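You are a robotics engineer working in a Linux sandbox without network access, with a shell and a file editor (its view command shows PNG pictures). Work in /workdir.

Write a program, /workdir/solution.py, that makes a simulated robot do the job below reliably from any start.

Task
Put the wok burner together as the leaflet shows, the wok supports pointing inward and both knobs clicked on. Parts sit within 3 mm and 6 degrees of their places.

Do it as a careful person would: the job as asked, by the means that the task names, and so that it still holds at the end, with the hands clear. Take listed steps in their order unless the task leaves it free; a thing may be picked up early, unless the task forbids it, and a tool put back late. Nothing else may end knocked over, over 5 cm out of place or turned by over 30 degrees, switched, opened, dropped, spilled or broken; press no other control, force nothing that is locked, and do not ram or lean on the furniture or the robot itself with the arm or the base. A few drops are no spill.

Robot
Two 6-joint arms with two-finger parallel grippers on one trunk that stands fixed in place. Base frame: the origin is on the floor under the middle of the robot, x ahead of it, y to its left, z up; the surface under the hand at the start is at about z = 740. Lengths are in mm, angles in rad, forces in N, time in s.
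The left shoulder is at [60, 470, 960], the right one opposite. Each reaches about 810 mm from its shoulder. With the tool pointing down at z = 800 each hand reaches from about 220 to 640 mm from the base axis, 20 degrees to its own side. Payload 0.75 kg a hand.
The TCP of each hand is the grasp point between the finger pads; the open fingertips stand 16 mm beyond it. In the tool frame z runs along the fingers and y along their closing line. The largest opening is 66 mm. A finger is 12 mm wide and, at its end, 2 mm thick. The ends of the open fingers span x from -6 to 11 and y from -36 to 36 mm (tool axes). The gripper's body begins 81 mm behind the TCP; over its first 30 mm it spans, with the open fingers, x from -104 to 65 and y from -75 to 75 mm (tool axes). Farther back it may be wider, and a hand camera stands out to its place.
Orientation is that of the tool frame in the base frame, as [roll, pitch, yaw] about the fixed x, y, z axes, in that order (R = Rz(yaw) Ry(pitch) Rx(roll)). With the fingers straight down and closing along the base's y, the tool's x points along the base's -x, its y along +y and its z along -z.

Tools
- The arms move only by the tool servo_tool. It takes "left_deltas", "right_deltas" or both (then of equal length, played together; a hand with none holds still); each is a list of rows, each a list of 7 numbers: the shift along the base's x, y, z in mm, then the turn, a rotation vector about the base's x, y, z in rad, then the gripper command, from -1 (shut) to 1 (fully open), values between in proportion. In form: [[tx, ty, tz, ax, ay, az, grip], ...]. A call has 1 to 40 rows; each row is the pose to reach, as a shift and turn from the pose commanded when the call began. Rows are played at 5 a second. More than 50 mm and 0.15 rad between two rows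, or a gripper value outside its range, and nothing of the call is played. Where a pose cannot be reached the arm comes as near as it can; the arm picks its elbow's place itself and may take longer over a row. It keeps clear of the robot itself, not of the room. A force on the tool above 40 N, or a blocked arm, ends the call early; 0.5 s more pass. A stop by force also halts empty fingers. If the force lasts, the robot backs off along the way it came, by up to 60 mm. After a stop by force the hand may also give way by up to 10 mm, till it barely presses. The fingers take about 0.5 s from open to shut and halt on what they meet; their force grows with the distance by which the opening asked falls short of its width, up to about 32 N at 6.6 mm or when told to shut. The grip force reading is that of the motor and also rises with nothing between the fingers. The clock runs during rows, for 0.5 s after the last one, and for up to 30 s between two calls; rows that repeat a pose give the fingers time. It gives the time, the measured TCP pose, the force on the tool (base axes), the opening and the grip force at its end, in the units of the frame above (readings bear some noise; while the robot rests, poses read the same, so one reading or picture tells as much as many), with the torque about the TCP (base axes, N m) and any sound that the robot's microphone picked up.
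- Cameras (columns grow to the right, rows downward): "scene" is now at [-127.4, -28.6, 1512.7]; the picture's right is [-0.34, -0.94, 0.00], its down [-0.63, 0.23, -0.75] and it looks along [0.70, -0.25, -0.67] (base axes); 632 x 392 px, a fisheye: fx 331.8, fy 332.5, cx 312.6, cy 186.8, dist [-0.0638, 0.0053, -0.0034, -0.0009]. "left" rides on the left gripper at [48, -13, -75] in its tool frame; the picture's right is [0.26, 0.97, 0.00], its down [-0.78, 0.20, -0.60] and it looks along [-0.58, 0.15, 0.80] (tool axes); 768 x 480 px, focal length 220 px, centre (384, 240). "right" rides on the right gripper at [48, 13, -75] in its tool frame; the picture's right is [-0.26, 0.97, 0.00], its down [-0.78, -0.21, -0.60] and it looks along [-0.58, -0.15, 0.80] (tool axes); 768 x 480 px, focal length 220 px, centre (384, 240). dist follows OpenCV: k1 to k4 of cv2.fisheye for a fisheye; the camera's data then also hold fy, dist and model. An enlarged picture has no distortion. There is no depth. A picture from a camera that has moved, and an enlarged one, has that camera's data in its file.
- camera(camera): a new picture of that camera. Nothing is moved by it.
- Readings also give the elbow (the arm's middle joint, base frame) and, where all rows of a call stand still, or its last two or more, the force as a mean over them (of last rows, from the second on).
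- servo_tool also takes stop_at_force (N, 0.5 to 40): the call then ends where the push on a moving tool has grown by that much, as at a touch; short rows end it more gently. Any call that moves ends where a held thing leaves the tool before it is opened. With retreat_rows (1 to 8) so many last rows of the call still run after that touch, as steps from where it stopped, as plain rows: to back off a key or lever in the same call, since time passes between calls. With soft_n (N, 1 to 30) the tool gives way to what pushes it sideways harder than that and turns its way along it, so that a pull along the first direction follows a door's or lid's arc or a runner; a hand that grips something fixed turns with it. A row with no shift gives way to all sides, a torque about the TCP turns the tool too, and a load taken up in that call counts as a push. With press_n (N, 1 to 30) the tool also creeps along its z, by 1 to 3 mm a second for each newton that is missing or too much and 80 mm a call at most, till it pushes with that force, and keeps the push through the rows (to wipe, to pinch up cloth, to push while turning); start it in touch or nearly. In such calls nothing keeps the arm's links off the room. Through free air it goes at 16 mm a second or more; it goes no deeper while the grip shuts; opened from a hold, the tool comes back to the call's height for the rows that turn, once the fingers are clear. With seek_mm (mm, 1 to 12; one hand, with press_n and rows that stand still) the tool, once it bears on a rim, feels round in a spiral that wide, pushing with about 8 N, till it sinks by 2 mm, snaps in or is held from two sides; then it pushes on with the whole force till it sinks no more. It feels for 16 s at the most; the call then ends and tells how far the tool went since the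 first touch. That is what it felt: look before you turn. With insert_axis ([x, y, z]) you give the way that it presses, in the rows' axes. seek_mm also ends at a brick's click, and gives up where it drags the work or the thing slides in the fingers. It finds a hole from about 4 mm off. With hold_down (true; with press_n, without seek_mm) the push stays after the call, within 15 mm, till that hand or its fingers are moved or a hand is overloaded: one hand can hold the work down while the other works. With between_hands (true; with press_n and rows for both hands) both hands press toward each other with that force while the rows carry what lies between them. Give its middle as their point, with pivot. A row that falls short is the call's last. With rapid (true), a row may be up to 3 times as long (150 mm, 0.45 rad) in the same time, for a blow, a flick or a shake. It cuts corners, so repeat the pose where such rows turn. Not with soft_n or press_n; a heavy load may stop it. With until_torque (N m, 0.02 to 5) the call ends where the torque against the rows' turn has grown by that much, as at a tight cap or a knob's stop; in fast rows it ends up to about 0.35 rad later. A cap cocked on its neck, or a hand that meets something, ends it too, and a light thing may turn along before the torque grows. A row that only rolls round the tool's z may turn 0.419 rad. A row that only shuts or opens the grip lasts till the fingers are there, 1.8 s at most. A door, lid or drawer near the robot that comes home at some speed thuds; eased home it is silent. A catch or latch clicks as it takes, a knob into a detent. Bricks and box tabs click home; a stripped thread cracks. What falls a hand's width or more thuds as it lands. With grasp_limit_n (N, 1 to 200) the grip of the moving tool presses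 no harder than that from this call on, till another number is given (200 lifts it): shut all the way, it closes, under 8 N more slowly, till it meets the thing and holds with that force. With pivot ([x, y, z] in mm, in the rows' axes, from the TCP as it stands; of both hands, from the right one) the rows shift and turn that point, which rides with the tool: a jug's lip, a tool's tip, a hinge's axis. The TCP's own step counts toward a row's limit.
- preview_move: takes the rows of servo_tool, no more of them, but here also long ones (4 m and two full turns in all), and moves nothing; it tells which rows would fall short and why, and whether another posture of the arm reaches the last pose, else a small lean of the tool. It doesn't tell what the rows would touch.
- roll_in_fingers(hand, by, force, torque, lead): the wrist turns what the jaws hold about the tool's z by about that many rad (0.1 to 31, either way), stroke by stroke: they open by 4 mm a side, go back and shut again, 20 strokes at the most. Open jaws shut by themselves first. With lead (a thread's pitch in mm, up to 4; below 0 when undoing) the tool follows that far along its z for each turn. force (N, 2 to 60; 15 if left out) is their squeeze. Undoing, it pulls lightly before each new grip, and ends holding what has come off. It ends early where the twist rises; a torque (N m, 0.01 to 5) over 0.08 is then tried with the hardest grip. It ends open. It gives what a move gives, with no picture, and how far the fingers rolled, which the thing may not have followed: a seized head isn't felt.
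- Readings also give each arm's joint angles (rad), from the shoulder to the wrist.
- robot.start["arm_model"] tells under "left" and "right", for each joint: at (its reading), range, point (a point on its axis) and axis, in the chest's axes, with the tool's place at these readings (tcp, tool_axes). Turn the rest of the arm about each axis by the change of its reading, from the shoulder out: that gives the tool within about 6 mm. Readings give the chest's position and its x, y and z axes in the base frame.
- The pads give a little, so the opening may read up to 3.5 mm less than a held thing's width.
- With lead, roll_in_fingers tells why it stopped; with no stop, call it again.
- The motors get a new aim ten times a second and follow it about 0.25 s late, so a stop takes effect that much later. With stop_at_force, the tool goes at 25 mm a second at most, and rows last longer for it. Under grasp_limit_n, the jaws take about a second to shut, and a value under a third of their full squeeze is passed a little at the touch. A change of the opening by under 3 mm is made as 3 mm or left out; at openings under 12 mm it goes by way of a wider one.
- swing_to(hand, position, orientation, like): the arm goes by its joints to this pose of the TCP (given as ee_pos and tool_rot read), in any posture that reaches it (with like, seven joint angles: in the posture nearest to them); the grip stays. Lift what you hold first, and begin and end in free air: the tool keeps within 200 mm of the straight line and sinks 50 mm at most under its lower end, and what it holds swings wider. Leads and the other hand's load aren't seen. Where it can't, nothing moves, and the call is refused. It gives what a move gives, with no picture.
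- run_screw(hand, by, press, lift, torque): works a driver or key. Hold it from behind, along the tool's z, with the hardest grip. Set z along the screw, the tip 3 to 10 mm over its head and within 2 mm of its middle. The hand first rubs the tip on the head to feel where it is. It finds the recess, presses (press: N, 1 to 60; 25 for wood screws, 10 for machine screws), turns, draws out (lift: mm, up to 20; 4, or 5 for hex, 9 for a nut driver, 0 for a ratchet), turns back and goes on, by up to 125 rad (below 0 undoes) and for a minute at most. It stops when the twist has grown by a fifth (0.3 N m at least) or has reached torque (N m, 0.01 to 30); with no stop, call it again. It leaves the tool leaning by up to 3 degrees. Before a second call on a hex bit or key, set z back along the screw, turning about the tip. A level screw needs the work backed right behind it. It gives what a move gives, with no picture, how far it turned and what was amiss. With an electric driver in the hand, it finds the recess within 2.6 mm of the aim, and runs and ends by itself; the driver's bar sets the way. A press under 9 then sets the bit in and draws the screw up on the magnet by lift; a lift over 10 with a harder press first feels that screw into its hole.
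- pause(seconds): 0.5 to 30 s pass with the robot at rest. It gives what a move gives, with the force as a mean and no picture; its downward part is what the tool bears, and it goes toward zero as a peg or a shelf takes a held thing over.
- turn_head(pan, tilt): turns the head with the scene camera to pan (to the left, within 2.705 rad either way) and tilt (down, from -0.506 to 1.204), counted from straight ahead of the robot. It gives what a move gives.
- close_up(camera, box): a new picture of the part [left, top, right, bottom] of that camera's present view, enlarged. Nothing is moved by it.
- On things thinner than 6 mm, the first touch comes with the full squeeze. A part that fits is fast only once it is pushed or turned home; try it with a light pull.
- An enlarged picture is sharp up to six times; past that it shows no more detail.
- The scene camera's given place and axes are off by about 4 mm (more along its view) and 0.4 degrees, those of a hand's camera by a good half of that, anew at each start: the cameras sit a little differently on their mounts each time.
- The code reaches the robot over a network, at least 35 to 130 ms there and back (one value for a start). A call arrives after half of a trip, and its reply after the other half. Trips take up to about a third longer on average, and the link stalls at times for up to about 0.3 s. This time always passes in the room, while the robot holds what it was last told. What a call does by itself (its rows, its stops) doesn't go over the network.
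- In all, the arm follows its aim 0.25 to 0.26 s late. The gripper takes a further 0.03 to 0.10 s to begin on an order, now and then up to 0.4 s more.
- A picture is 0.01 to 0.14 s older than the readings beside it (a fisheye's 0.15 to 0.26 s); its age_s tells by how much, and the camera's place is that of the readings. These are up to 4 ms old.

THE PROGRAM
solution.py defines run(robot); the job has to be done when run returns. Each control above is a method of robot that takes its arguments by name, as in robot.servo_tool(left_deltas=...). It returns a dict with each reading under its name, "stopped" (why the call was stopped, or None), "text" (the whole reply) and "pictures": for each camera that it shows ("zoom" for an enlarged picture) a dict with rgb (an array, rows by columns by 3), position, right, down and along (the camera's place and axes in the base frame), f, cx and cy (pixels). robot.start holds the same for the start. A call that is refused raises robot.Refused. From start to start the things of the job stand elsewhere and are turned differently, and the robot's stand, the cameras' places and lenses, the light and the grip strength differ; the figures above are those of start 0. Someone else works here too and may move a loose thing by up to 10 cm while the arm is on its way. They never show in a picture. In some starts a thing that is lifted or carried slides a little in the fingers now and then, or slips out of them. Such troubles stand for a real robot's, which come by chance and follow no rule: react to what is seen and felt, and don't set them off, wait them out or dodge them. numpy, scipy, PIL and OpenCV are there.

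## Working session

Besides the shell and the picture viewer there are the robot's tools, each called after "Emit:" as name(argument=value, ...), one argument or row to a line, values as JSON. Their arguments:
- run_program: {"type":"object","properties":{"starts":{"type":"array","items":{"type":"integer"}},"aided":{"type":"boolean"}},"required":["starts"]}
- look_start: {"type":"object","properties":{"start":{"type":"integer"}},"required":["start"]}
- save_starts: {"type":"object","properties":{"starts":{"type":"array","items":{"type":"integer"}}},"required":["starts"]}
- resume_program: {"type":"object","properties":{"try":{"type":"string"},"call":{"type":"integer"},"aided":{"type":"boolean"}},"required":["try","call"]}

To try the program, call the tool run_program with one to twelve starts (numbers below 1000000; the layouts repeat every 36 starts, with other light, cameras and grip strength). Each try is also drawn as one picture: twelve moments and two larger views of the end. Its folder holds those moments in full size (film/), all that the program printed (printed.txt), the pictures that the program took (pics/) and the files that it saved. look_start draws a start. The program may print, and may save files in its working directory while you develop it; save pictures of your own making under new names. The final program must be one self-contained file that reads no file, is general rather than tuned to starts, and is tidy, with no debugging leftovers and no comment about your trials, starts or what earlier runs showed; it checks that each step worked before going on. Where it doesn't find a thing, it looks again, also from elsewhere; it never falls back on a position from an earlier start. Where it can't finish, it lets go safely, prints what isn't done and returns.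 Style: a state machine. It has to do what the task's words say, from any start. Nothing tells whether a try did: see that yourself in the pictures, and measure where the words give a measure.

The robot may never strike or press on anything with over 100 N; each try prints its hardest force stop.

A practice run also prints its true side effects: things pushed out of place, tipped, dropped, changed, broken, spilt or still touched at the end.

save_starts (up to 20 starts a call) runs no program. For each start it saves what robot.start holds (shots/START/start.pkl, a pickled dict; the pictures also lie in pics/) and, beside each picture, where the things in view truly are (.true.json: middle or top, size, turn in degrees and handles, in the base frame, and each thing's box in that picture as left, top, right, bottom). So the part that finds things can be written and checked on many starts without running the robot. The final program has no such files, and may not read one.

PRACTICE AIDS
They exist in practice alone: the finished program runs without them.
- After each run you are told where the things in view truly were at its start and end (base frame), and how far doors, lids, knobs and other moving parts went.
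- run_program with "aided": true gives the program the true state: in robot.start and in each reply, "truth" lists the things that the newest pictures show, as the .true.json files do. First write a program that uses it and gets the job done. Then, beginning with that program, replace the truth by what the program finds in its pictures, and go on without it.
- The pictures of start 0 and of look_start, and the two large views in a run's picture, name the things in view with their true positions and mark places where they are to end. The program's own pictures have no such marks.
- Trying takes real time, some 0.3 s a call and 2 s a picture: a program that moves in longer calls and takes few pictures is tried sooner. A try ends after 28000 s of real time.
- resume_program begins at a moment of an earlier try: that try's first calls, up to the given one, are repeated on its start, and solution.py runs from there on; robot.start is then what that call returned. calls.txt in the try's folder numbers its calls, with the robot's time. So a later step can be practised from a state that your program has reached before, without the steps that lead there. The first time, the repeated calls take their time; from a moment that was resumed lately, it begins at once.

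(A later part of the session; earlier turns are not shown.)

```bash
cd /workdir; cat src/a_geom.py src/b_shape.py
```

```text
import collections
import dataclasses
import functools
import itertools
import math

import cv2
import numpy as np
from scipy.spatial import ConvexHull
from scipy.spatial.transform import Rotation

cv2.setNumThreads(1)

UP = np.array([0.0, 0.0, 1.0])
DEG = math.pi / 180


# ---------------------------------------------------------------- rigid motions

def rot(vector):
    return cv2.Rodrigues(np.asarray(vector, float))[0]


def rotvec(matrix):
    return Rotation.from_matrix(matrix[:3, :3]).as_rotvec()


def pose(place=(0, 0, 0), turn=None):
    T = np.eye(4)
    T[:3, 3] = place
    if turn is not None:
        T[:3, :3] = turn
    return T


def upright(x, y, z, yaw=0.0):
    return pose((x, y, z), rot(UP * yaw))


def inv(T):
    return pose(-T[:3, :3].T @ T[:3, 3], T[:3, :3].T)


def apply(T, points):
    return np.asarray(points, float) @ T[:3, :3].T + T[:3, 3]


def shifted(T, shift):
    T = T.copy()
    T[..., :3, 3] += shift
    return T


def twist(pivot, shift, turn):
    """The motion that turns about the pivot and then shifts."""
    R = rot(turn)
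    return pose(pivot - R @ pivot + shift, R)


def norm(v):
    return float(np.linalg.norm(v))


def unit(v):
    v = np.asarray(v, float)
    return v / np.maximum(np.linalg.norm(v, axis=-1, keepdims=True), 1e-12)


def wrap(angle, period=2 * math.pi):
    return (angle + period / 2) % period - period / 2


def yaw_of(T):
    return math.atan2(T[1, 0] - T[0, 1], T[0, 0] + T[1, 1])


def angle_between(a, b):
    return math.atan2(norm(np.cross(a, b)), float(np.dot(a, b)))


def turn_onto(a, b):
    """The shortest rotation vector that takes direction a onto b."""
    return unit(np.cross(a, b)) * angle_between(a, b)


# ---------------------------------------------------------------- shapes

BLUE, BRASS, RED, BLACK, STEEL, WHITE, GREY = range(7)


class Shape:
    """A rigid body made of convex blocks and of bodies turned about upright axes."""

    def __init__(self, step=2.0, faint=False):
        self.step = step
        self.faint = faint                 # coloured like the table, so known by its edges alone
        self.edges = np.zeros((0, 13))     # point, tangent, the two face normals, paint
        self.cones = np.zeros((0, 7))      # x, y, r0, z0, r1, z1, paint
        self.planes = []                   # the faces of each block

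    def _add_edges(self, points, tangents, first, second, paint):
        columns = [np.broadcast_to(c, points.shape) for c in (points, tangents, first, second)]
        self.edges = np.vstack([self.edges, np.c_[np.hstack(columns), np.full(len(points), paint)]])

    def block(self, corners, paint, drawn=True):
        corners = np.asarray(corners, float)
        hull = ConvexHull(corners)
        self.planes.append(np.unique(hull.equations.round(5), axis=0))
        for i, neighbours in enumerate(hull.neighbors if drawn else ()):
            for k, j in enumerate(neighbours):
                first, second = hull.equations[[i, j], :3]
                if j > i and first @ second < 0.999:
                    a, b = corners[np.delete(hull.simplices[i], k)]
                    count = int(norm(b - a) / self.step)
                    along = (np.arange(count)[:, None] + 0.5) / max(count, 1)
                    self._add_edges(a + along * (b - a), unit(b - a), first, second, paint)
        return self

    def box(self, xs, ys, zs, paint, at=np.eye(4), bevel=0.0, drawn=True):
        corners = np.array(list(itertools.product(xs, ys, zs)), float)
        if bevel:
            inward = np.sign(corners.mean(0) - corners) * bevel
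            corners = np.vstack([corners + inward * (1 - axis) for axis in np.eye(3)])
        return self.block(apply(at, corners), paint, drawn)

    def turned(self, profile, paint, x=0.0, y=0.0):
        """The profile lists (radius, height) upward along the outside."""
        profile = np.array(profile, float)
        run = unit(np.diff(profile, axis=0))
        normals = np.c_[run[:, 1], -run[:, 0]]
        for a, b in zip(profile, profile[1:]):
            self.cones = np.vstack([self.cones, [x, y, *a, *b, paint]])
        closed = np.allclose(profile[0], profile[-1])
        for i in range(0 if closed else 1, len(profile) - 1):
            radius, z = profile[i]
            count = int(np.clip(2 * math.pi * radius / self.step, 20, 180))
            angles = np.arange(count) * 2 * math.pi / count
            out = np.c_[np.cos(angles), np.sin(angles), np.zeros(count)]
            faces = [out * n[0] + UP * n[1] for n in (normals[i - 1], normals[i])]
            self._add_edges(out * radius + [x, y, z], np.cross(UP, out), *faces, paint)
        return self

    def outline(self, eye):
        """Points on the contours as seen from the eye, before any hiding.

        Gives points, tangents, outward directions, paints and which are silhouettes."""
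        e = self.edges
        sight = unit(eye - e[:, :3])
        first, second = (sight * e[:, 6:9]).sum(1), (sight * e[:, 9:12]).sum(1)
        sharp = (e[:, 6:9] * e[:, 9:12]).sum(1) < 0.8
        rim = first * second < 0
        keep = rim | (sharp & (np.minimum(first, second) > 0.1))
        rows = [np.c_[e[keep, :6], e[keep, 6:9] + e[keep, 9:12], e[keep, 12], rim[keep]]]
        for x, y, r0, z0, r1, z1, paint in self.cones:
            length = math.hypot(r1 - r0, z1 - z0)
            count = int(length / self.step)
            far = math.hypot(eye[0] - x, eye[1] - y)
            if z1 <= z0 or count == 0 or far < 1e-6:
                continue
            cosine = (r0 + (r1 - r0) * (eye[2] - z0) / (z1 - z0)) / far
            if abs(cosine) >= 1:
                continue
            along = (np.arange(count)[:, None] + 0.5) / count
            for side in (-1, 1):
                angle = math.atan2(eye[1] - y, eye[0] - x) + side * math.acos(cosine)
                out = np.array([math.cos(angle), math.sin(angle), 0.0])
                a, b = out * r0 + [x, y, z0], out * r1 + [x, y, z1]
                rest = np.r_[(b - a) / length, out, paint, 1]
                rows.append(np.c_[a + along * (b - a), np.tile(rest, (count, 1))])
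        rows = np.vstack(rows)
        return rows[:, :3], rows[:, 3:6], rows[:, 6:9], rows[:, 9].astype(int), rows[:, 10] > 0

    def first_hit(self, eye, points):
        """How far each ray from the eye gets, as a share of the way to its point."""
        ray = points - eye
        hit = np.full(len(points), np.inf)
        with np.errstate(divide="ignore", invalid="ignore"):
            for planes in self.planes:
                rate = ray @ planes[:, :3].T
                share = -(planes[:, :3] @ eye + planes[:, 3]) / rate
                enter = np.where(rate < 0, share, 0).max(1)
                leave = np.where(rate >= 0, share, np.inf).min(1)
                hit = np.where((enter < leave) & (enter > 0), np.minimum(hit, enter), hit)
            if len(self.cones):
                x, y, r0, z0, r1, z1, _ = self.cones.T
                dx, dy, dz = ray.T[:, :, None]
                ex, ey = eye[0] - x, eye[1] - y
                flat = z0 == z1
                slope = np.where(flat, 0, (r1 - r0) / (z1 - z0))
                at_eye = r0 + slope * (eye[2] - z0)
                a = dx * dx + dy * dy - (slope * dz) ** 2
                b = dx * ex + dy * ey - slope * dz * at_eye
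                root = np.sqrt(b * b - a * (ex * ex + ey * ey - at_eye ** 2))
                for share in ((-b - root) / a, (-b + root) / a):
                    z = eye[2] + share * dz
                    ok = ~flat & (share > 0) & ((z - z0) * (z - z1) <= 0)
                    hit = np.minimum(hit, np.where(ok, share, np.inf).min(1))
                share = (z0 - eye[2]) / dz
                radius = np.hypot(ex + share * dx, ey + share * dy)
                ok = flat & (share > 0) & ((radius - r0) * (radius - r1) <= 0)
                hit = np.minimum(hit, np.where(ok, share, np.inf).min(1))
        return hit
```

```bash
cd /workdir; cat src/c_vision.py src/d_parts.py
```

```text
# ---------------------------------------------------------------- pictures

def ramp(x, low, high):
    return np.clip((x - low) / (high - low), 0, 1)


def likeness(rgb, paint):
    """How much each colour, taken relative to the table's, looks like the paint (0 to 1)."""
    r, g, b = np.moveaxis(np.log(rgb + 0.04), -1, 0)
    light = (r + g + b) / 3
    cold, ruddy = b - (r + g) / 2, r - g
    plain = ramp(np.abs(cold - 0.15), 0.55, 0.35) * ramp(np.abs(ruddy + 0.04), 0.35, 0.2)
    if paint == BLUE:
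        return ramp(b - r + 0.3 * ramp(light, -1.6, -2.5), 0.45, 0.75)
    if paint == BRASS:
        return ramp(-cold, 0.2, 0.5) * ramp(ruddy, 0.6, 0.45)
    if paint == RED:
        return ramp(ruddy, 0.3, 0.55)
    if paint == BLACK:
        return ramp(light, -0.85, -1.25) * ramp(np.abs(cold - 0.1), 0.65, 0.4) * ramp(ruddy, 0.45, 0.3)
    if paint == WHITE:
        return plain * ramp(light, -1.0, -0.6)
    return plain * ramp(light, -1.7, -1.2)


class View:
    """One picture, with its camera's pose as the robot reads it."""

    def __init__(self, picture, white):
        self.image = picture["rgb"].astype(np.float32) / np.asarray(white, np.float32)
        axes = np.array([picture["right"], picture["down"], picture["along"]], float).T
        self.pose = pose(picture["position"], Rotation.from_matrix(axes).as_matrix())
        self.f = picture["f"]
        self.centre = np.array([picture["cx"], picture["cy"]]) - 0.5
        self.dist = picture.get("dist") if picture.get("model") == "fisheye" else None
        self.size = np.array(self.image.shape[1::-1])
        self.blurred, self.maps = {}, {}
        self.clear = np.ones(self.image.shape[:2], np.float32)

    @property
    def eye(self):
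        return self.pose[:3, 3]

    def project(self, points):
        q = (np.asarray(points, float) - self.eye) @ self.pose[:3, :3]
        flat = q[..., :2] / np.maximum(q[..., 2:], 1.0)
        if self.dist is not None:
            radius = np.linalg.norm(flat, axis=-1, keepdims=True) + 1e-9
            angle = np.arctan(radius)
            flat *= angle / radius * np.polyval([*self.dist[::-1], 1], angle ** 2)
        return flat * self.f + self.centre

    def rays(self, pixels):
        flat = (np.asarray(pixels, float) - self.centre) / self.f
        return np.concatenate([flat, np.ones_like(flat[..., :1])], -1) @ self.pose[:3, :3].T

    def on_plane(self, pixels, z):
        rays = self.rays(pixels)
        return self.eye + rays * (z - self.eye[2]) / rays[..., 2:]

    def shows(self, pixels, margin=0):
        return ((pixels >= margin) & (pixels <= self.size - 1 - margin)).all(-1)

    def sample(self, pixels, blur=0.7):
        if blur not in self.blurred:
            self.blurred[blur] = cv2.GaussianBlur(self.image, (0, 0), blur)
        grid = np.ascontiguousarray(pixels, np.float32)
        return cv2.remap(self.blurred[blur], grid, None, cv2.INTER_LINEAR, borderMode=cv2.BORDER_REPLICATE)

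    def screen(self, bodies):
        """Notes which pixels the bodies cover."""
        width, height = self.size // 8
        pixels = np.stack(np.meshgrid(np.arange(width), np.arange(height)), -1).reshape(-1, 2) * 8 + 3.5
        ends = self.eye + 1000 * self.rays(pixels)
        clear = np.ones(len(pixels), np.float32)
        for shape, T in bodies:
            clear *= shape.first_hit(apply(inv(T), self.eye), apply(inv(T), ends)) > 1
        self.clear *= cv2.resize(cv2.erode(clear.reshape(height, width), None), tuple(map(int, self.size)))

    def map(self, paint, blur):
        """The likeness to a paint or, with none, the strength of edges by twice their direction."""
        blur = 2 ** (round(2 * math.log2(max(blur, 0.7))) / 2)
        if (paint, blur) not in self.maps:
            if paint is None:
                logs = np.log(cv2.GaussianBlur(self.image, (0, 0), max(0.8, blur / 3)) + 0.1)
                slope = (cv2.Sobel(logs, -1, 1, 0) + 1j * cv2.Sobel(logs, -1, 0, 1)) / 8 * max(1.2, blur / 3)
                doubled = (slope ** 2).mean(2)
                doubled = doubled / (np.abs(doubled) + 0.015 ** 2)
                plane = np.dstack([doubled.real, doubled.imag])
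            else:
                plane = likeness(cv2.GaussianBlur(self.image, (0, 0), 0.7), paint)
            self.maps[paint, blur] = cv2.GaussianBlur(plane.astype(np.float32), (0, 0), blur)
        return self.maps[paint, blur]


def lookup(plane, pixels):
    """Values at a table of pixels; nought outside the picture."""
    return cv2.remap(plane, np.ascontiguousarray(pixels, np.float32), None, cv2.INTER_LINEAR)


class Contour:
    """The visible contour points of some bodies in one view, and the picture's edges near them."""

    def __init__(self, view, bodies, screens=(), creases=False):
        eye = view.eye
        pieces = []
        for shape, T in bodies:
            points, tangents, outward, paints, rims = shape.outline(apply(inv(T), eye))
            pieces.append((apply(T, points), tangents @ T[:3, :3].T, outward @ T[:3, :3].T, paints, rims))
        points, tangents, outward, paints, rims = map(np.concatenate, zip(*pieces))
        normals = np.cross(tangents, unit(points - eye))
        keep = (np.linalg.norm(normals, axis=1) > 0.2) & view.shows(view.project(points), 3)
        keep &= ((points - eye) @ view.pose[:3, 2] > 15) & (rims | creases)
        normals = unit(normals) * np.sign((normals * outward).sum(1) + 1e-9)[:, None]
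        points, normals, paints, rims, outward = (a[keep] for a in (points, normals, paints, rims, outward))
        probes = points + 0.25 * np.where(rims[:, None], normals, unit(outward))
        keep = np.ones(len(points), bool)
        for shape, T in (*screens, *bodies):
            back = inv(T)
            keep[keep] = shape.first_hit(apply(back, eye), apply(back, probes[keep])) > 1
        self.view = view
        self.points, self.normals, self.paints, self.rims = (a[keep] for a in (points, normals, paints, rims))
        self.pixels = view.project(self.points)
        plane = self.normals @ view.pose[:3, :2]
        self.across = unit(plane)
        self.gain = view.f / np.linalg.norm(plane, axis=1) / ((self.points - eye) @ view.pose[:3, 2])

    def search(self, reach, count=3):
        """Looks across the contour for edges, up to reach pixels away; keeps the likeliest."""
        if not len(self.points):
            self.offsets = self.merits = np.zeros((0, count))
            return self
        stride = 1 if reach <= 14 else 2 if reach <= 32 else 4
        steps = np.arange(-int(reach / stride) - 4, int(reach / stride) + 5) * stride
        grid = self.pixels[:, None] + steps[None, :, None] * self.across[:, None]
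        side = self.across[:, None, ::-1] * [1.5 * stride, -1.5 * stride]
        line = sum(self.view.sample(grid + k * side, 0.7 * stride) for k in (-1, 0, 1)) / 3
        slope = np.linalg.norm(line[:, 2:] - line[:, :-2], axis=2)
        level = np.linalg.norm(line[:, 1:-1], axis=2) + 0.25
        before, here, after = slope[:, 1:-3], slope[:, 2:-2], slope[:, 3:-1]
        merit = ramp(here / level[:, 2:-2], 0.015, 0.09) * ((here >= before) & (here > after))
        for paint in np.unique(self.paints):
            rows = self.paints == paint
            like = likeness(line[rows], paint)
            inside = np.maximum(like[:, :-6], like[:, 1:-5])
            outside = np.minimum(like[:, 6:], like[:, 5:-1])
            if paint in (BLUE, BRASS, RED, BLACK):
                fits = np.where(self.rims[rows, None], inside * (1 - 0.8 * outside), 0.6 * inside * outside)
            else:
                fits = 0.2 + 0.8 * inside if paint == STEEL else inside
            merit[rows] *= fits
        merit *= self.view.shows(grid[:, 3:-3], 2)
        places = steps[3:-3] + stride * 0.5 * (before - after) / np.minimum(before - 2 * here + after, -1e-6)
        best = np.argsort(-merit * (1 - 0.3 * np.abs(steps[3:-3]) / reach), axis=1)[:, :count]
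        self.offsets = np.take_along_axis(places, best, 1)
        self.merits = np.take_along_axis(merit, best, 1)
        return self

    def jacobian(self, pivot):
        """Pixels across the contour for a shift of the bodies and a turn about the pivot."""
        return np.c_[self.normals, np.cross(self.points - pivot, self.normals)] * self.gain[:, None]


def agreement(offsets, merits, expected, width):
    """For each contour point the edge that agrees best with the expected offset, and its weight."""
    weights = merits / (1 + ((offsets - expected[:, None]) / width) ** 2) ** 2
    best = weights.argmax(1)[:, None]
    return np.take_along_axis(offsets, best, 1)[:, 0], np.take_along_axis(weights, best, 1)[:, 0]



def scan(view, shape, poses, span, step):
    """Slides each pose level by up to span; gives the one that fits the picture best, and its score."""
    marks = np.arange(-int(span / step), int(span / step) + 1) * step
    shifts = np.array([(x, y, 0.0) for x in marks for y in marks if math.hypot(x, y) <= span + step / 2])
    best, top = poses[0], 0.0
    for T in poses:
        contour = Contour(view, [(shape, T)], creases=shape.faint)
        rows = np.flatnonzero(contour.paints != STEEL)
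        rows = rows[::len(rows) // 150 + 1]
        if len(rows) < 12:
            continue
        points, across, paint = contour.points[rows], contour.across[rows], contour.paints[rows[0]]
        blur = 0.45 * step * float(np.median(contour.gain))
        pixels = view.project(points + shifts[:, None])
        weights = lookup(view.clear, pixels)
        if shape.faint:
            doubled = np.c_[across[:, 0] ** 2 - across[:, 1] ** 2, 2 * across[:, 0] * across[:, 1]]
            merits = (lookup(view.map(None, blur), pixels) * doubled).sum(2)
        else:
            plane, aside = view.map(paint, blur), across * (1 + 1.6 * blur)
            merits = lookup(plane, pixels - aside) * (1 - lookup(plane, pixels + aside))
        scores = (merits * weights).sum(1) / np.maximum(weights.sum(1), 0.6 * len(rows))
        if scores.max() > top:
            best, top = shifted(T, shifts[scores.argmax()]), float(scores.max())
    return best, top


Match = collections.namedtuple("Match", "motion information quality count")


def fit(view, bodies, pivot, covariance, reaches, screens=(), motion=np.eye(4)):
    """Moves the bodies until their contours lie on the picture's edges.

    The covariance is that of their shift and their turn about the pivot; each reach (mm) is one round's."""
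    prior = np.linalg.inv(covariance)
    faint, step = bodies[0][0].faint, bodies[0][0].step
    for reach in reaches:
        contour = Contour(view, [(shape, motion @ T) for shape, T in bodies], screens, faint or reach < 1.3)
        if len(contour.points) < 8:
            return Match(motion, np.zeros((6, 6)), 0.0, 0)
        gain = float(np.median(contour.gain))
        contour.search(max(reach * gain, 3))
        centre = apply(motion, pivot)
        J, gone, x = contour.jacobian(centre), np.r_[centre - pivot, rotvec(motion)], np.zeros(6)
        for width in np.maximum(np.geomspace(0.7, 0.2, 6) * reach * gain, 0.8):
            offsets, weights = agreement(contour.offsets, contour.merits, J @ x, width)
            weights = weights * step / 5 / (0.4 * width ** 2 + (0.05 * gain) ** 2)
            information = J.T @ (J * weights[:, None])
            x = np.linalg.solve(information + prior, J.T @ (weights * offsets) - prior @ gone)
        motion = twist(centre, x[:3], x[3:]) @ motion
    judged = contour.rims | faint
    weights = agreement(contour.offsets, contour.merits, J @ x, max(0.7 * gain, 1.5))[1]
    return Match(motion, information, float(weights[judged].sum() / max(judged.sum(), 1)), int(judged.sum()))


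def search(view, bodies, pivot, covariance, starts, screens=(), keep=4):
    """Fits roughly from each of the starting motions and finely from the likeliest; gives the best match."""
    def fit_from(start, reaches):
        match = fit(view, [(shape, start @ T) for shape, T in bodies], apply(start, pivot), covariance, reaches, screens)
        return match._replace(motion=match.motion @ start)

    rough = sorted((fit_from(start, (3.5,)) for start in starts), key=lambda match: -match.quality)
    return max((fit_from(match.motion, (2.5, 1.2, 0.8)) for match in rough[:keep]), key=lambda match: match.quality)


def spread(level, height, tilt, yaw):
    """A covariance for a shift (mm) and a turn (degrees)."""
    return np.diag(np.array([level, level, height, tilt * DEG, tilt * DEG, yaw * DEG]) ** 2)

# ---------------------------------------------------------------- the parts (mm, z up from their feet)

POST, PEG_FOOT, RAIL_TOP = 90.0, 71.5, 25.0
STEM_X, STEM_Y, VALVE_TOP = -124.0, 34.0, 31.5
PIN_CIRCLE = 46.0


def frame_shape():
    s = Shape(3.0)
    for k in range(4):
        side = upright(0, 0, 0, k * math.pi / 2)
        corner = side @ upright(POST, POST, 0, math.pi / 4)
        s.box((-10.75, 10.75), (-10.75, 10.75), (1.2, 71.3), BLUE, corner, bevel=1.0)
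        s.box((-5.95, 5.95), (-5.95, 5.95), (70, 90), BLUE, corner)
        s.box((84.1, 95.9), (-88, 88), (14, 24.8), BLUE, side)
        s.box((87.5, 93.5), (-6, 6), (24, 34), BLUE, side, drawn=False)
    s.box((-112, 88), (-6.5, 6.5), (13.9, 24.3), BLUE)
    s.box((-6.2, 6.2), (-88, 88), (13.9, 24.3), BLUE)
    s.turned([(8.9, 24), (8.9, 55.3), (6.9, 57.3), (0, 57.3)], BRASS)
    s.box((-137.8, -110.3), (-54.8, 54.8), (0, 31.3), BRASS, bevel=1.8)
    for y in (-STEM_Y, STEM_Y):
        s.turned([(3.5, 31), (3.5, 46.2), (2.5, 47.2), (0, 47.2)], STEEL, STEM_X, y)
    return s


def finger_shape(gap, grown=0.0):
    s = Shape(2.0)
    g = grown
    for side in (-1, 1):
        def at(rows):
            return [(x, side * (gap / 2 + y), z) for x, y, z in rows]
        tip = [(x, y, 16 + g) for x in (-0.8 - g, 8.6 + g) for y in (0, 0.4 + g)]
        neck = [(x, y, -45) for x in (-13.5 - g, 21.7 + g) for y in (0, 24 + g)]
        bulge = [(21 + (10 + g) * math.cos(a), y, -54 + (10 + g) * math.sin(a))
                 for a in np.arange(8) * math.pi / 4 for y in (0, 24)]
        s.block(at(tip + neck), BLACK)
        s.block(at(bulge + [(-16, 0, -45), (-18, 0, -60), (-18, 24, -60)]), BLACK, drawn=False)
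        s.block(at(itertools.product((-16, 24), (0, 26), (-58, -85))), BLACK, drawn=False)
    return s



def cap_shape(radius):
    return Shape(1.5).turned([(0, 0), (radius - 0.1, 0), (radius - 0.1, 17.8), (radius + 2, 17.8), (radius + 2, 23.4),
                              (radius + 0.5, 24.9), (0, 24.9)], BRASS)


def knob_shape(paint):
    return Shape(1.5).turned([(0, 0), (14.9, 0), (15.3, 20.1), (13.5, 22), (0, 22)], paint)


def support_shape():
    """The arm points along -x."""
    s = Shape(1.5).turned([(0, 0), (15, 0), (15, 32.5), (13.5, 34), (0, 34)], BLACK)
    corners = (-12, 20.2), (-12, 33.9), (-64, 27.6), (-64, 21.2)
    return s.block([(x, y, z) for y in (-4.25, 4.25) for x, z in corners], BLACK)


def head_shape():
    s = Shape(2.0).turned([(0, 0), (16, 0), (16, 38), (0, 38)], BLACK)
    s.turned([(8, 38), (8, 53.4), (6.5, 54.9), (0, 54.9)], STEEL)
    for k in range(6):
        spoke = upright(0, 0, 0, k * math.pi / 3)
        x, y, _ = apply(spoke, (PIN_CIRCLE, 0, 0))
        s.box((10, 40), (-5.6, 5.6), (27.7, 37.6), BLACK, spoke)
        s.turned([(0, 28.8), (11, 28.8), (11, 38), (0, 38)], BLACK, x, y)
        s.turned([(6, 38), (6, 53.4), (4.5, 54.9), (0, 54.9)], STEEL, x, y)
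    return s


def pan_shape():
    return Shape(3.0, True).turned([(9.7, 0), (72, 0), (78, 18), (74.9, 18), (69, 2.9), (9.7, 2.9), (9.7, 0)], WHITE)


def ring_shape():
    return Shape(3.0, True).turned([(84.5, 0), (87, 0), (87, 60), (84.5, 60), (84.5, 0)], GREY)


def leaflet_shape():
    """An A3 board that leans back, seen from the middle of its foot."""
    s = Shape(8.0, True).box((0, 4), (-210, 210), (0, 297), WHITE, pose(turn=rot((0, 23 * DEG, 0))))
    return s.box((20, 130), (-200, 200), (0, 40), WHITE, drawn=False)


def surroundings_shape():
    """What to keep clear of round the worktop, seen from the frame: the wall, the side table and its load."""
    s = Shape().box((460, 520), (-700, 700), (0, 600), WHITE, drawn=False)
    s.box((10, 460), (-800, -538), (0, 128), WHITE, drawn=False)
    return s.box((110, 460), (-800, -620), (0, 350), WHITE, drawn=False)


@dataclasses.dataclass(eq=False)
class Kind:
    name: str
    shape: Shape
    count: int = 1
    height: float = 0.0
    radius: float = 0.0       # of the circle that it takes up on the table
    turns: int = 0            # how often it looks the same in a full turn; 0 if round
    entry: float = 0.0        # how high above its seat it meets what takes it
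    weight: float = 0.0       # N
    width: float = 0.0        # between the fingers
    hold: float = 0.0         # the height at which it is gripped
    pad: float = 4.0          # how far beyond the TCP the fingers touch it
    wall: float = 0.0         # the radius of the wall that is gripped, if it is not taken across its middle
    slant: float = 0.0        # of that wall

    @property
    def grip_point(self):
        return np.array([2.5, 0.0, self.pad])

    def yaws(self, step):
        period = 2 * math.pi / self.turns if self.turns else step
        return np.arange(round(period / step)) * step


FRAME = Kind("frame", frame_shape(), height=90, radius=145, turns=1)
LEAFLET = Kind("leaflet", leaflet_shape(), height=275, radius=250, turns=1)
SURROUNDINGS = Kind("surroundings", surroundings_shape(), radius=800)
PAN = Kind("drip pan", pan_shape(), 1, 18, 78, 0, entry=32.3, weight=1.5, width=3, hold=13, pad=9.5, wall=74.5, slant=21 * DEG)
HEAD = Kind("burner head", head_shape(), 1, 55, 57, 6, entry=29.3, weight=2.5, width=16, hold=49, pad=9)
LARGE_CAP = Kind("large cap", cap_shape(15), 1, 25, 17, 0, entry=16, weight=0.5, width=34, hold=20)
SMALL_CAP = Kind("small cap", cap_shape(11), 6, 25, 13, 0, entry=16, weight=0.3, width=26, hold=20)
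RING = Kind("wind ring", ring_shape(), 1, 60, 87, 0, entry=10, weight=1.5, width=2.5, hold=49, wall=85.7)
SUPPORT = Kind("wok support", support_shape(), 4, 34, 65, 1, entry=18, weight=0.7, width=30, hold=24)
RED_KNOB = Kind("red knob", knob_shape(RED), 1, 22, 16, 0, entry=15, width=31, hold=16, pad=7)
BLACK_KNOB = Kind("black knob", knob_shape(BLACK), 1, 22, 16, 0, entry=15, width=31, hold=16, pad=7)
KNOBS = RED_KNOB, BLACK_KNOB
STEPS = (PAN, HEAD, LARGE_CAP, SMALL_CAP, RING, SUPPORT, RED_KNOB, BLACK_KNOB)    # in the leaflet's order


class Thing:
    def __init__(self, kind, T):
        self.kind, self.pose = kind, T
        self.seat = None                  # the number of its seat, once it is in place
        self.drawn = None, None           # its heights as last drawn into a relief

    @property
    def middle(self):
        return apply(self.pose, UP * self.kind.height / 2)

    @property
    def body(self):
        return self.kind.shape, self.pose

    def bounds(self, margin):
        """Points round it, to aim a camera by."""
        radius, angles = self.kind.radius + margin, np.arange(8) * math.pi / 4
        return apply(self.pose, [(radius * math.cos(a), radius * math.sin(a), z)
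                                 for a in angles for z in (-margin / 2, self.kind.height + margin / 2)])
```

```bash
cd /workdir; cat src/e_arm.py src/f_eyes.py
```

```text
# ---------------------------------------------------------------- the arms

SIDES = ("left", "right")

# How far a joint trails its command (rad): by its own weight, by friction, and by friction under that weight.
SAG = np.array([0, 19.5, 7.0, 0, 0, 0]) * 1e-3
FRICTION = np.array([3.0, 8.0, 6.5, 2.5, 4.5, 3.0]) * 1e-3
DRAG = np.array([0, 10.0, 1.5, 0, 0, 0]) * 1e-3
STIFFNESS = np.array([40, 120, 250, 15, 37, 8]) * 1e3            # N mm per rad
MISREADING = np.array([15, 15, 18, 40, 35, 45]) * 1e-3           # rad by which the joints may be read wrong


def spin(angle, axis):
    """Rotation matrices about x, y or z (axis 0, 1 or 2) for an array of angles."""
    i, j = (axis + 1) % 3, (axis + 2) % 3
    R = np.zeros(np.shape(angle) + (3, 3))
    R[..., axis, axis] = 1
    R[..., i, i] = R[..., j, j] = np.cos(angle)
    R[..., j, i] = np.sin(angle)
    R[..., i, j] = -R[..., j, i]
    return R


def tool_turn(heading, lean, slant=0.0):
    """Fingers down, leaning toward the heading; the camera looks that way from behind them."""
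    return spin(heading, 2) @ spin(slant, 0) @ spin(math.pi - np.asarray(lean), 1)


class Chain:
    """An arm's geometry. Joints: waist, shoulder, elbow, forearm roll, wrist bend, tool roll."""

    def __init__(self, start, side):
        model = start["arm_model"][side]
        points = np.array(model["point"]) + start["chest position"]
        upper = points[3] - points[1]
        self.shoulder = points[1]
        self.upper, self.fore = norm(upper), norm(points[5] - points[3])
        self.hand = norm(np.array(model["tcp"]) + start["chest position"] - points[5])
        self.crook = angle_between(upper, UP) - model["at"][1]
        self.limits = np.array(model["range"])[[0, 1, 3, 4, 5, 6]]

    def _links(self, q):
        waist = spin(q[0], 2)
        elbow = self.shoulder + waist @ spin(q[1] + self.crook, 1)[:, 2] * self.upper
        fore = waist @ spin(q[1] + q[2], 1)
        wrist = elbow + fore[:, 2] * self.fore
        rolled = fore @ spin(q[3], 2)
        R = rolled @ spin(q[4], 1) @ spin(q[5], 2)
        axes = np.array([UP, waist[:, 1], waist[:, 1], fore[:, 2], rolled[:, 1], R[:, 2]])
        pivots = np.array([self.shoulder, self.shoulder, elbow, wrist, wrist, wrist])
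        return pose(wrist + R[:, 2] * self.hand, R), axes, pivots

    def forward(self, q):
        return self._links(q)[0]

    def jacobian(self, q, point):
        """The shift of a point that rides with the tool, and its turn, for each joint."""
        _, axes, pivots = self._links(q)
        return np.vstack([np.cross(axes, point - pivots).T, axes.T])

    def load(self, q):
        """The share of the arm's own weight that bears on each joint."""
        fore = math.sin(q[1] + q[2])
        hand = 0.25 * (fore * math.cos(q[4]) + math.cos(q[1] + q[2]) * math.sin(q[4]) * math.cos(q[3]))
        return np.array([0, math.sin(q[1] + self.crook) + 0.6 * (fore + hand), fore + hand, 0, 0, 0])

    def inverse(self, T):
        """Joints for one pose or many, and the millimetres of reach that are left."""
        R = T[..., :3, :3]
        x, y, z = np.moveaxis(T[..., :3, 3] - R[..., 2] * self.hand - self.shoulder, -1, 0)
        wanted = np.sqrt(x * x + y * y + z * z)
        far = np.clip(wanted, 40, self.upper + self.fore - 2)
        rise = np.arctan2(np.hypot(x, y), z)
        upper = rise - np.arccos((far ** 2 + self.upper ** 2 - self.fore ** 2) / (2 * far * self.upper))
        fore = rise + np.arccos((far ** 2 + self.fore ** 2 - self.upper ** 2) / (2 * far * self.fore))
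        waist, shoulder = np.arctan2(y, x), upper - self.crook
        W = np.swapaxes(spin(waist, 2) @ spin(fore, 1), -1, -2) @ R
        q = [waist, shoulder, fore - shoulder, np.arctan2(W[..., 1, 2], W[..., 0, 2]),
             np.arccos(np.clip(W[..., 2, 2], -1, 1)), np.arctan2(W[..., 2, 1], -W[..., 2, 0])]
        return np.stack(q, -1), self.upper + self.fore - wanted

    def strain(self, T):
        """A cost that grows near the end of the reach, a joint's limit or a straight wrist."""
        q, spare = self.inverse(T)
        room = np.minimum(q - self.limits[:, 0], self.limits[:, 1] - q).min(-1)
        bend = q[..., 4]
        cost = (3 * ramp(spare, 45, 10) ** 2 + 3 * ramp(bend, 0.65, 0.25) ** 2 + 3 * ramp(room, 0.5, 0.15) ** 2
                + 0.25 * q[..., 3] ** 2 + 0.12 * q[..., 5] ** 2)
        return np.where((spare > 10) & (bend > 0.25) & (room > 0.15) & (np.abs(q[..., 3]) < 1.9), cost, np.inf)


class Blocked(Exception):
    """A move ended early, or far from its aim."""


class Arm:
    """Moves one arm by its joints, leading each by its lag, and keeps track of how its readings err."""

    def __init__(self, robot, side):
        self.robot, self.side = robot, side
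        self.chain = Chain(robot.start, side)
        self.note(robot.start)
        self.command = self.joints
        self.opening = 66.0                           # as commanded
        self.way = np.zeros(6)                        # the sense in which each joint moved last
        self.burden = 0.0, np.zeros(3)                # the weight that it bears, and where (tool axes)
        self.trim = np.zeros(6)                       # lag beyond the usual, with this burden
        self.errors = np.zeros(6)                     # true minus read joint angles
        self.doubt = np.diag(MISREADING ** 2)         # their covariance
        self.heard = ""
        self.home = pose((250, math.copysign(430, self.chain.shoulder[1]), 1050), tool_turn(0, 0))
        self.parked = False

    def note(self, reply):
        turn = Rotation.from_euler("xyz", reply[self.side + "_tool_rot"]).as_matrix()
        self.read = pose(reply[self.side + "_ee_pos"], turn)
        self.gap = reply[self.side + "_finger_gap"]
        self.flipped = reply[self.side + "_joint angles"][5] < 0

    @property
    def joints(self):
        return self.chain.inverse(self.read)[0]

    @property
    def tool(self):
        """Where the tool is believed to be."""
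        return self.chain.forward(self.joints + self.errors)

    def solve(self, T):
        return self.chain.inverse(T)[0] - self.errors

    def bear(self, weight, point=np.zeros(3)):
        self.burden, self.trim = (weight, point), np.zeros(6)

    def lag(self, q, way):
        load, (weight, point) = self.chain.load(q), self.burden
        droop = self.chain.jacobian(q, apply(self.chain.forward(q), point))[2] * weight / STIFFNESS
        return way * (FRICTION + DRAG * np.abs(load)) - SAG * load + droop + self.trim

    def swing_home(self):
        """Parks from a free pose, after which the commanded pose is known."""
        angles = Rotation.from_matrix(self.home[:3, :3]).as_euler("xyz")
        self.note(self.robot.swing_to(hand=self.side, position=self.home[:3, 3].tolist(), orientation=angles.tolist(),
                                      like=list(self.robot.start[self.side + "_joint angles"])))
        self.command, self.parked = self.chain.inverse(self.home)[0], True

    def rows_between(self, a, b):
        """Joint positions after a, up to b, no farther apart than two rows may be."""
        A, B = self.chain.forward(a), self.chain.forward(b)
        if norm(B[:3, 3] - A[:3, 3]) < 48 and norm(rotvec(B @ inv(A))) < 0.145:
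            return [b]
        return self.rows_between(a, (a + b) / 2) + self.rows_between((a + b) / 2, b)

    def play(self, commands):
        """Plays joint commands, one a row."""
        grip = float(np.clip(self.opening / 33 - 1, -1, 1))
        path = [q for a, b in zip([self.command, *commands], commands) for q in self.rows_between(a, b)]
        self.parked = False
        while path:
            origin, rows = self.chain.forward(self.command), []
            while path and len(rows) < 40 and (not rows or norm(rows[-1][3:6]) < 2.4):
                self.command = path.pop(0)
                T = self.chain.forward(self.command)
                rows.append([*(T[:3, 3] - origin[:3, 3]).tolist(), *rotvec(T @ inv(origin)).tolist(), grip])
            reply = self.robot.servo_tool(**{self.side + "_deltas": rows})
            self.note(reply)
            trace_reply(self, reply)  # dev
            self.heard += reply["text"]
            if "commanded pose is now the measured one" in reply["text"]:
                self.command, self.way = self.joints, np.zeros(6)
            if reply["stopped"] or "out of reach" in reply["text"]:
                raise Blocked(reply["stopped"] or "out of reach")

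    def track(self, aims):
        """Leads the joints through the aims, and tells by how much they fell short of the last."""
        start = reached = self.joints
        command, commands = self.command, []
        for aim in aims:
            moving = np.abs(aim - reached) > 0.0005
            self.way = np.where(moving, np.sign(aim - reached), self.way)
            reached = np.where(moving, aim, reached)
            command = np.where(reached != start, reached + self.lag(reached, self.way), command)
            commands.append(command)
        self.play(commands)
        log_move(self, start, reached, len(aims))  # dev
        return reached - self.joints

    def follow(self, corners, speed=40.0):
        """Goes through the given joint positions at about speed millimetres a row, easing off and in."""
        corners = [self.joints, *corners]
        dense = [corners[0]]
        for a, b in zip(corners, corners[1:]):
            count = int(np.abs(b - a).max() / 0.03) + 1
            dense += [a + (b - a) * (k + 1) / count for k in range(count)]
        poses = [self.chain.forward(q) for q in dense]
        steps = [max(norm(B[:3, 3] - A[:3, 3]), 330 * norm(rotvec(B @ inv(A))), 130 * np.abs(b - a).max())
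                 for A, B, a, b in zip(poses, poses[1:], dense, dense[1:])]
        length = np.cumsum([0, *steps])
        for count in itertools.count(1):
            paces = np.minimum(1, 0.3 * np.minimum(np.arange(count, 0, -1), np.arange(1, count + 1)))
            if paces.sum() * speed >= length[-1]:
                break
        marks = np.cumsum(paces) / paces.sum() * length[-1]
        self.track(np.array([np.interp(marks, length, column) for column in np.array(dense).T]).T)
        if norm(self.read[:3, 3] - poses[-1][:3, 3]) > 20 or self.flipped:
            raise Blocked("fell short")

    def line(self, start, end):
        """Joint positions along a straight move of the tool. Where the wrist would straighten, it stays as it is."""
        turn, shift = rotvec(end @ inv(start)), end[:3, 3] - start[:3, 3]
        count = int(max(norm(shift) / 8, norm(turn) / 0.04)) + 1
        path, stiff = [self.solve(start)], False
        for share in (np.arange(count) + 1) / count:
            q = self.solve(twist(start[:3, 3], shift * share, turn * share) @ start)
            stiff = stiff or q[4] < min(0.2, path[-1][4])
            path.append(np.r_[q[:3], path[-1][3:]] if stiff else q)
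        return path

    def glide(self, goal, speed=10.0):
        self.follow(self.line(self.tool, goal), speed)

    def nudge(self, goal, pace=2.0, free=False):
        """A short, slow move. One through free air also shows how much the joints lag."""
        start, aim = self.joints, self.solve(goal)
        count = int(norm(goal[:3, 3] - self.tool[:3, 3]) / pace) + 1
        short = self.track([start + (aim - start) * (k + 1) / count for k in range(count)])
        if free:
            self.trim = self.trim + 0.3 * np.clip(short, -0.012, 0.012)

    def push(self, force, point, rows=4):
        """Adds a force (N, base axes) at a point to what the tool exerts."""
        step = self.chain.jacobian(self.joints + self.errors, point)[:3].T @ force / STIFFNESS
        self.play([self.command + step * (k + 1) / rows for k in range(rows)])

    def fingers(self, opening, rows=3):
        self.opening = opening
        self.play([self.command] * rows)


# ---------------------------------------------------------------- the cameras

TABLE = 740.0


def table_colour(view, middle, half):
    """The colour of the bare table round a place, from a view with untouched colours."""
    marks = np.linspace(-half, half, 40)
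    pixels = view.project([[(middle[0] + x, middle[1] + y, TABLE) for x in marks] for y in marks])
    colours = view.sample(pixels)[lookup(view.clear, pixels) > 0.9]
    light = colours.sum(1)
    low, high = np.percentile(light, (50, 85))
    return colours[(light >= low) & (light <= high)].mean(0)


def enlargement(lens, points):
    """The box of a camera's picture that takes in the points."""
    pixels = np.clip(lens.project(points), 0, lens.size - 1)
    low, high = pixels.min(0), pixels.max(0)
    shape = lens.size if lens.dist is None else np.full(2, lens.size.min())
    half = shape / 2 * np.clip(((high - low) / shape).max(), 0.17, 0.99)
    middle = np.clip((low + high) / 2, half, lens.size - half)
    return np.r_[middle - half, middle + half].tolist()


class HandCamera:
    """Takes a hand's pictures, and learns from what they show where the hand really is."""

    def __init__(self, arm):
        self.arm = arm
        self.lens = View(arm.robot.start["pictures"][arm.side], (1, 1, 1))
        self.given = self.mount = inv(arm.read) @ self.lens.pose
        self.white = np.ones(3)
        self.last_joints = arm.joints

    @property
    def fingers(self):
        return finger_shape(self.arm.gap, 1.0), self.arm.tool

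    def take(self, points=None):
        """A new picture, enlarged to take in the points if there are any."""
        arm = self.arm
        if points is None:
            picture = arm.robot.camera(camera=arm.side)["pictures"][arm.side]
        else:
            self.lens.pose = arm.tool @ self.mount
            picture = arm.robot.close_up(camera=arm.side, box=enlargement(self.lens, points))["pictures"]["zoom"]
        view = View(picture, self.white)
        view.meta = {k: picture[k] for k in ("position", "f", "cx", "cy")}, self.white  # dev
        arm.read = view.pose @ inv(self.given)
        view.pose = arm.tool @ self.mount
        view.screen([self.fingers])
        view.image /= np.clip(np.percentile(view.image[::6, ::6].mean(2), 85), 0.45, 1.1)
        travel = min(norm(arm.joints - self.last_joints), 1.0)
        arm.doubt = arm.doubt + np.eye(6) * (0.001 + 0.004 * travel) ** 2
        self.last_joints = arm.joints
        return view

    def adjust(self, place):
        """Takes the table's colour from round a place, and the camera's true mount from the fingers."""
        picture = self.arm.robot.camera(camera=self.arm.side)["pictures"][self.arm.side]
        view = View(picture, (1, 1, 1))
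        view.screen([self.fingers])
        self.white = table_colour(view, place, 150)
        view = View(picture, self.white)
        view.pose = self.given
        match = fit(view, [(finger_shape(self.arm.gap), np.eye(4))], view.eye, spread(1.5, 1.5, 0.15, 0.15), (4, 2, 1.4))
        if match.quality > 0.3:
            self.mount = inv(match.motion) @ self.given

    def locate(self, view, thing, looseness, screens=(), span=0.0, yaws=(0.0,), least=0.3):
        """Fits the thing to the view, and shares the difference between its pose and the arm's errors."""
        arm, pivot, shape = self.arm, thing.middle, thing.kind.shape
        screens = [self.fingers, *screens]
        J = arm.chain.jacobian(arm.joints + arm.errors, pivot)
        covariance = J @ arm.doubt @ J.T + looseness
        motion, step = np.eye(4), max(2.5, span / 12)
        if span:
            motion = scan(view, shape, [thing.pose @ upright(0, 0, 0, yaw) for yaw in yaws], span, step)[0]
            motion = motion @ inv(thing.pose)
        log_fit("locate", view, [thing.body], screens, pivot=pivot, covariance=covariance, motion=motion, step=step)  # dev
        match = fit(view, [thing.body], pivot, covariance, (2 * step, step, 1.2, 0.8), screens, motion)
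        if match.quality < least:
            return 0.0
        share = looseness @ np.linalg.solve(covariance, np.r_[apply(match.motion, pivot) - pivot, rotvec(match.motion)])
        moved = twist(pivot, share[:3], share[3:])
        arm.errors = arm.chain.inverse(moved @ inv(match.motion) @ arm.tool)[0] - arm.joints
        blend = covariance + np.linalg.inv(match.information + 1e-6 * np.eye(6))
        arm.doubt = arm.doubt - arm.doubt @ J.T @ np.linalg.solve(blend, J @ arm.doubt)
        view.pose = arm.tool @ self.mount
        thing.pose = moved @ thing.pose
        return match.quality

    def measure(self, view, kind, grasp, screens=()):
        """How a held part lies in the fingers: the tool's pose in the part's frame, and how well that fits.

        If it is not where it was, it may have slid down or swung about the line between the pads."""
        tool = self.arm.tool
        part, pivot = tool @ inv(grasp), apply(tool, kind.grip_point)
        bodies, screens = [(kind.shape, part)], [self.fingers, *screens]
        log_fit("hold", view, bodies, screens, pivot=pivot, tool=tool)  # dev
        best = fit(view, bodies, pivot, spread(0.8, 0.8, 1.2, 1.2), (2, 1.2, 0.8), screens)
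        if best.quality < 0.62:
            starts = [twist(pivot, -UP * slide, tool[:3, 1] * swing * DEG)
                      for slide in (0, 4, 8, -3) for swing in (0, -7, 7, -14, 14, -22, 22)]
            other = search(view, bodies, pivot, spread(1.5, 2, 3, 3), starts, screens)
            best = other if other.quality > best.quality + 0.08 else best
        return inv(best.motion @ part) @ tool, best.quality
```

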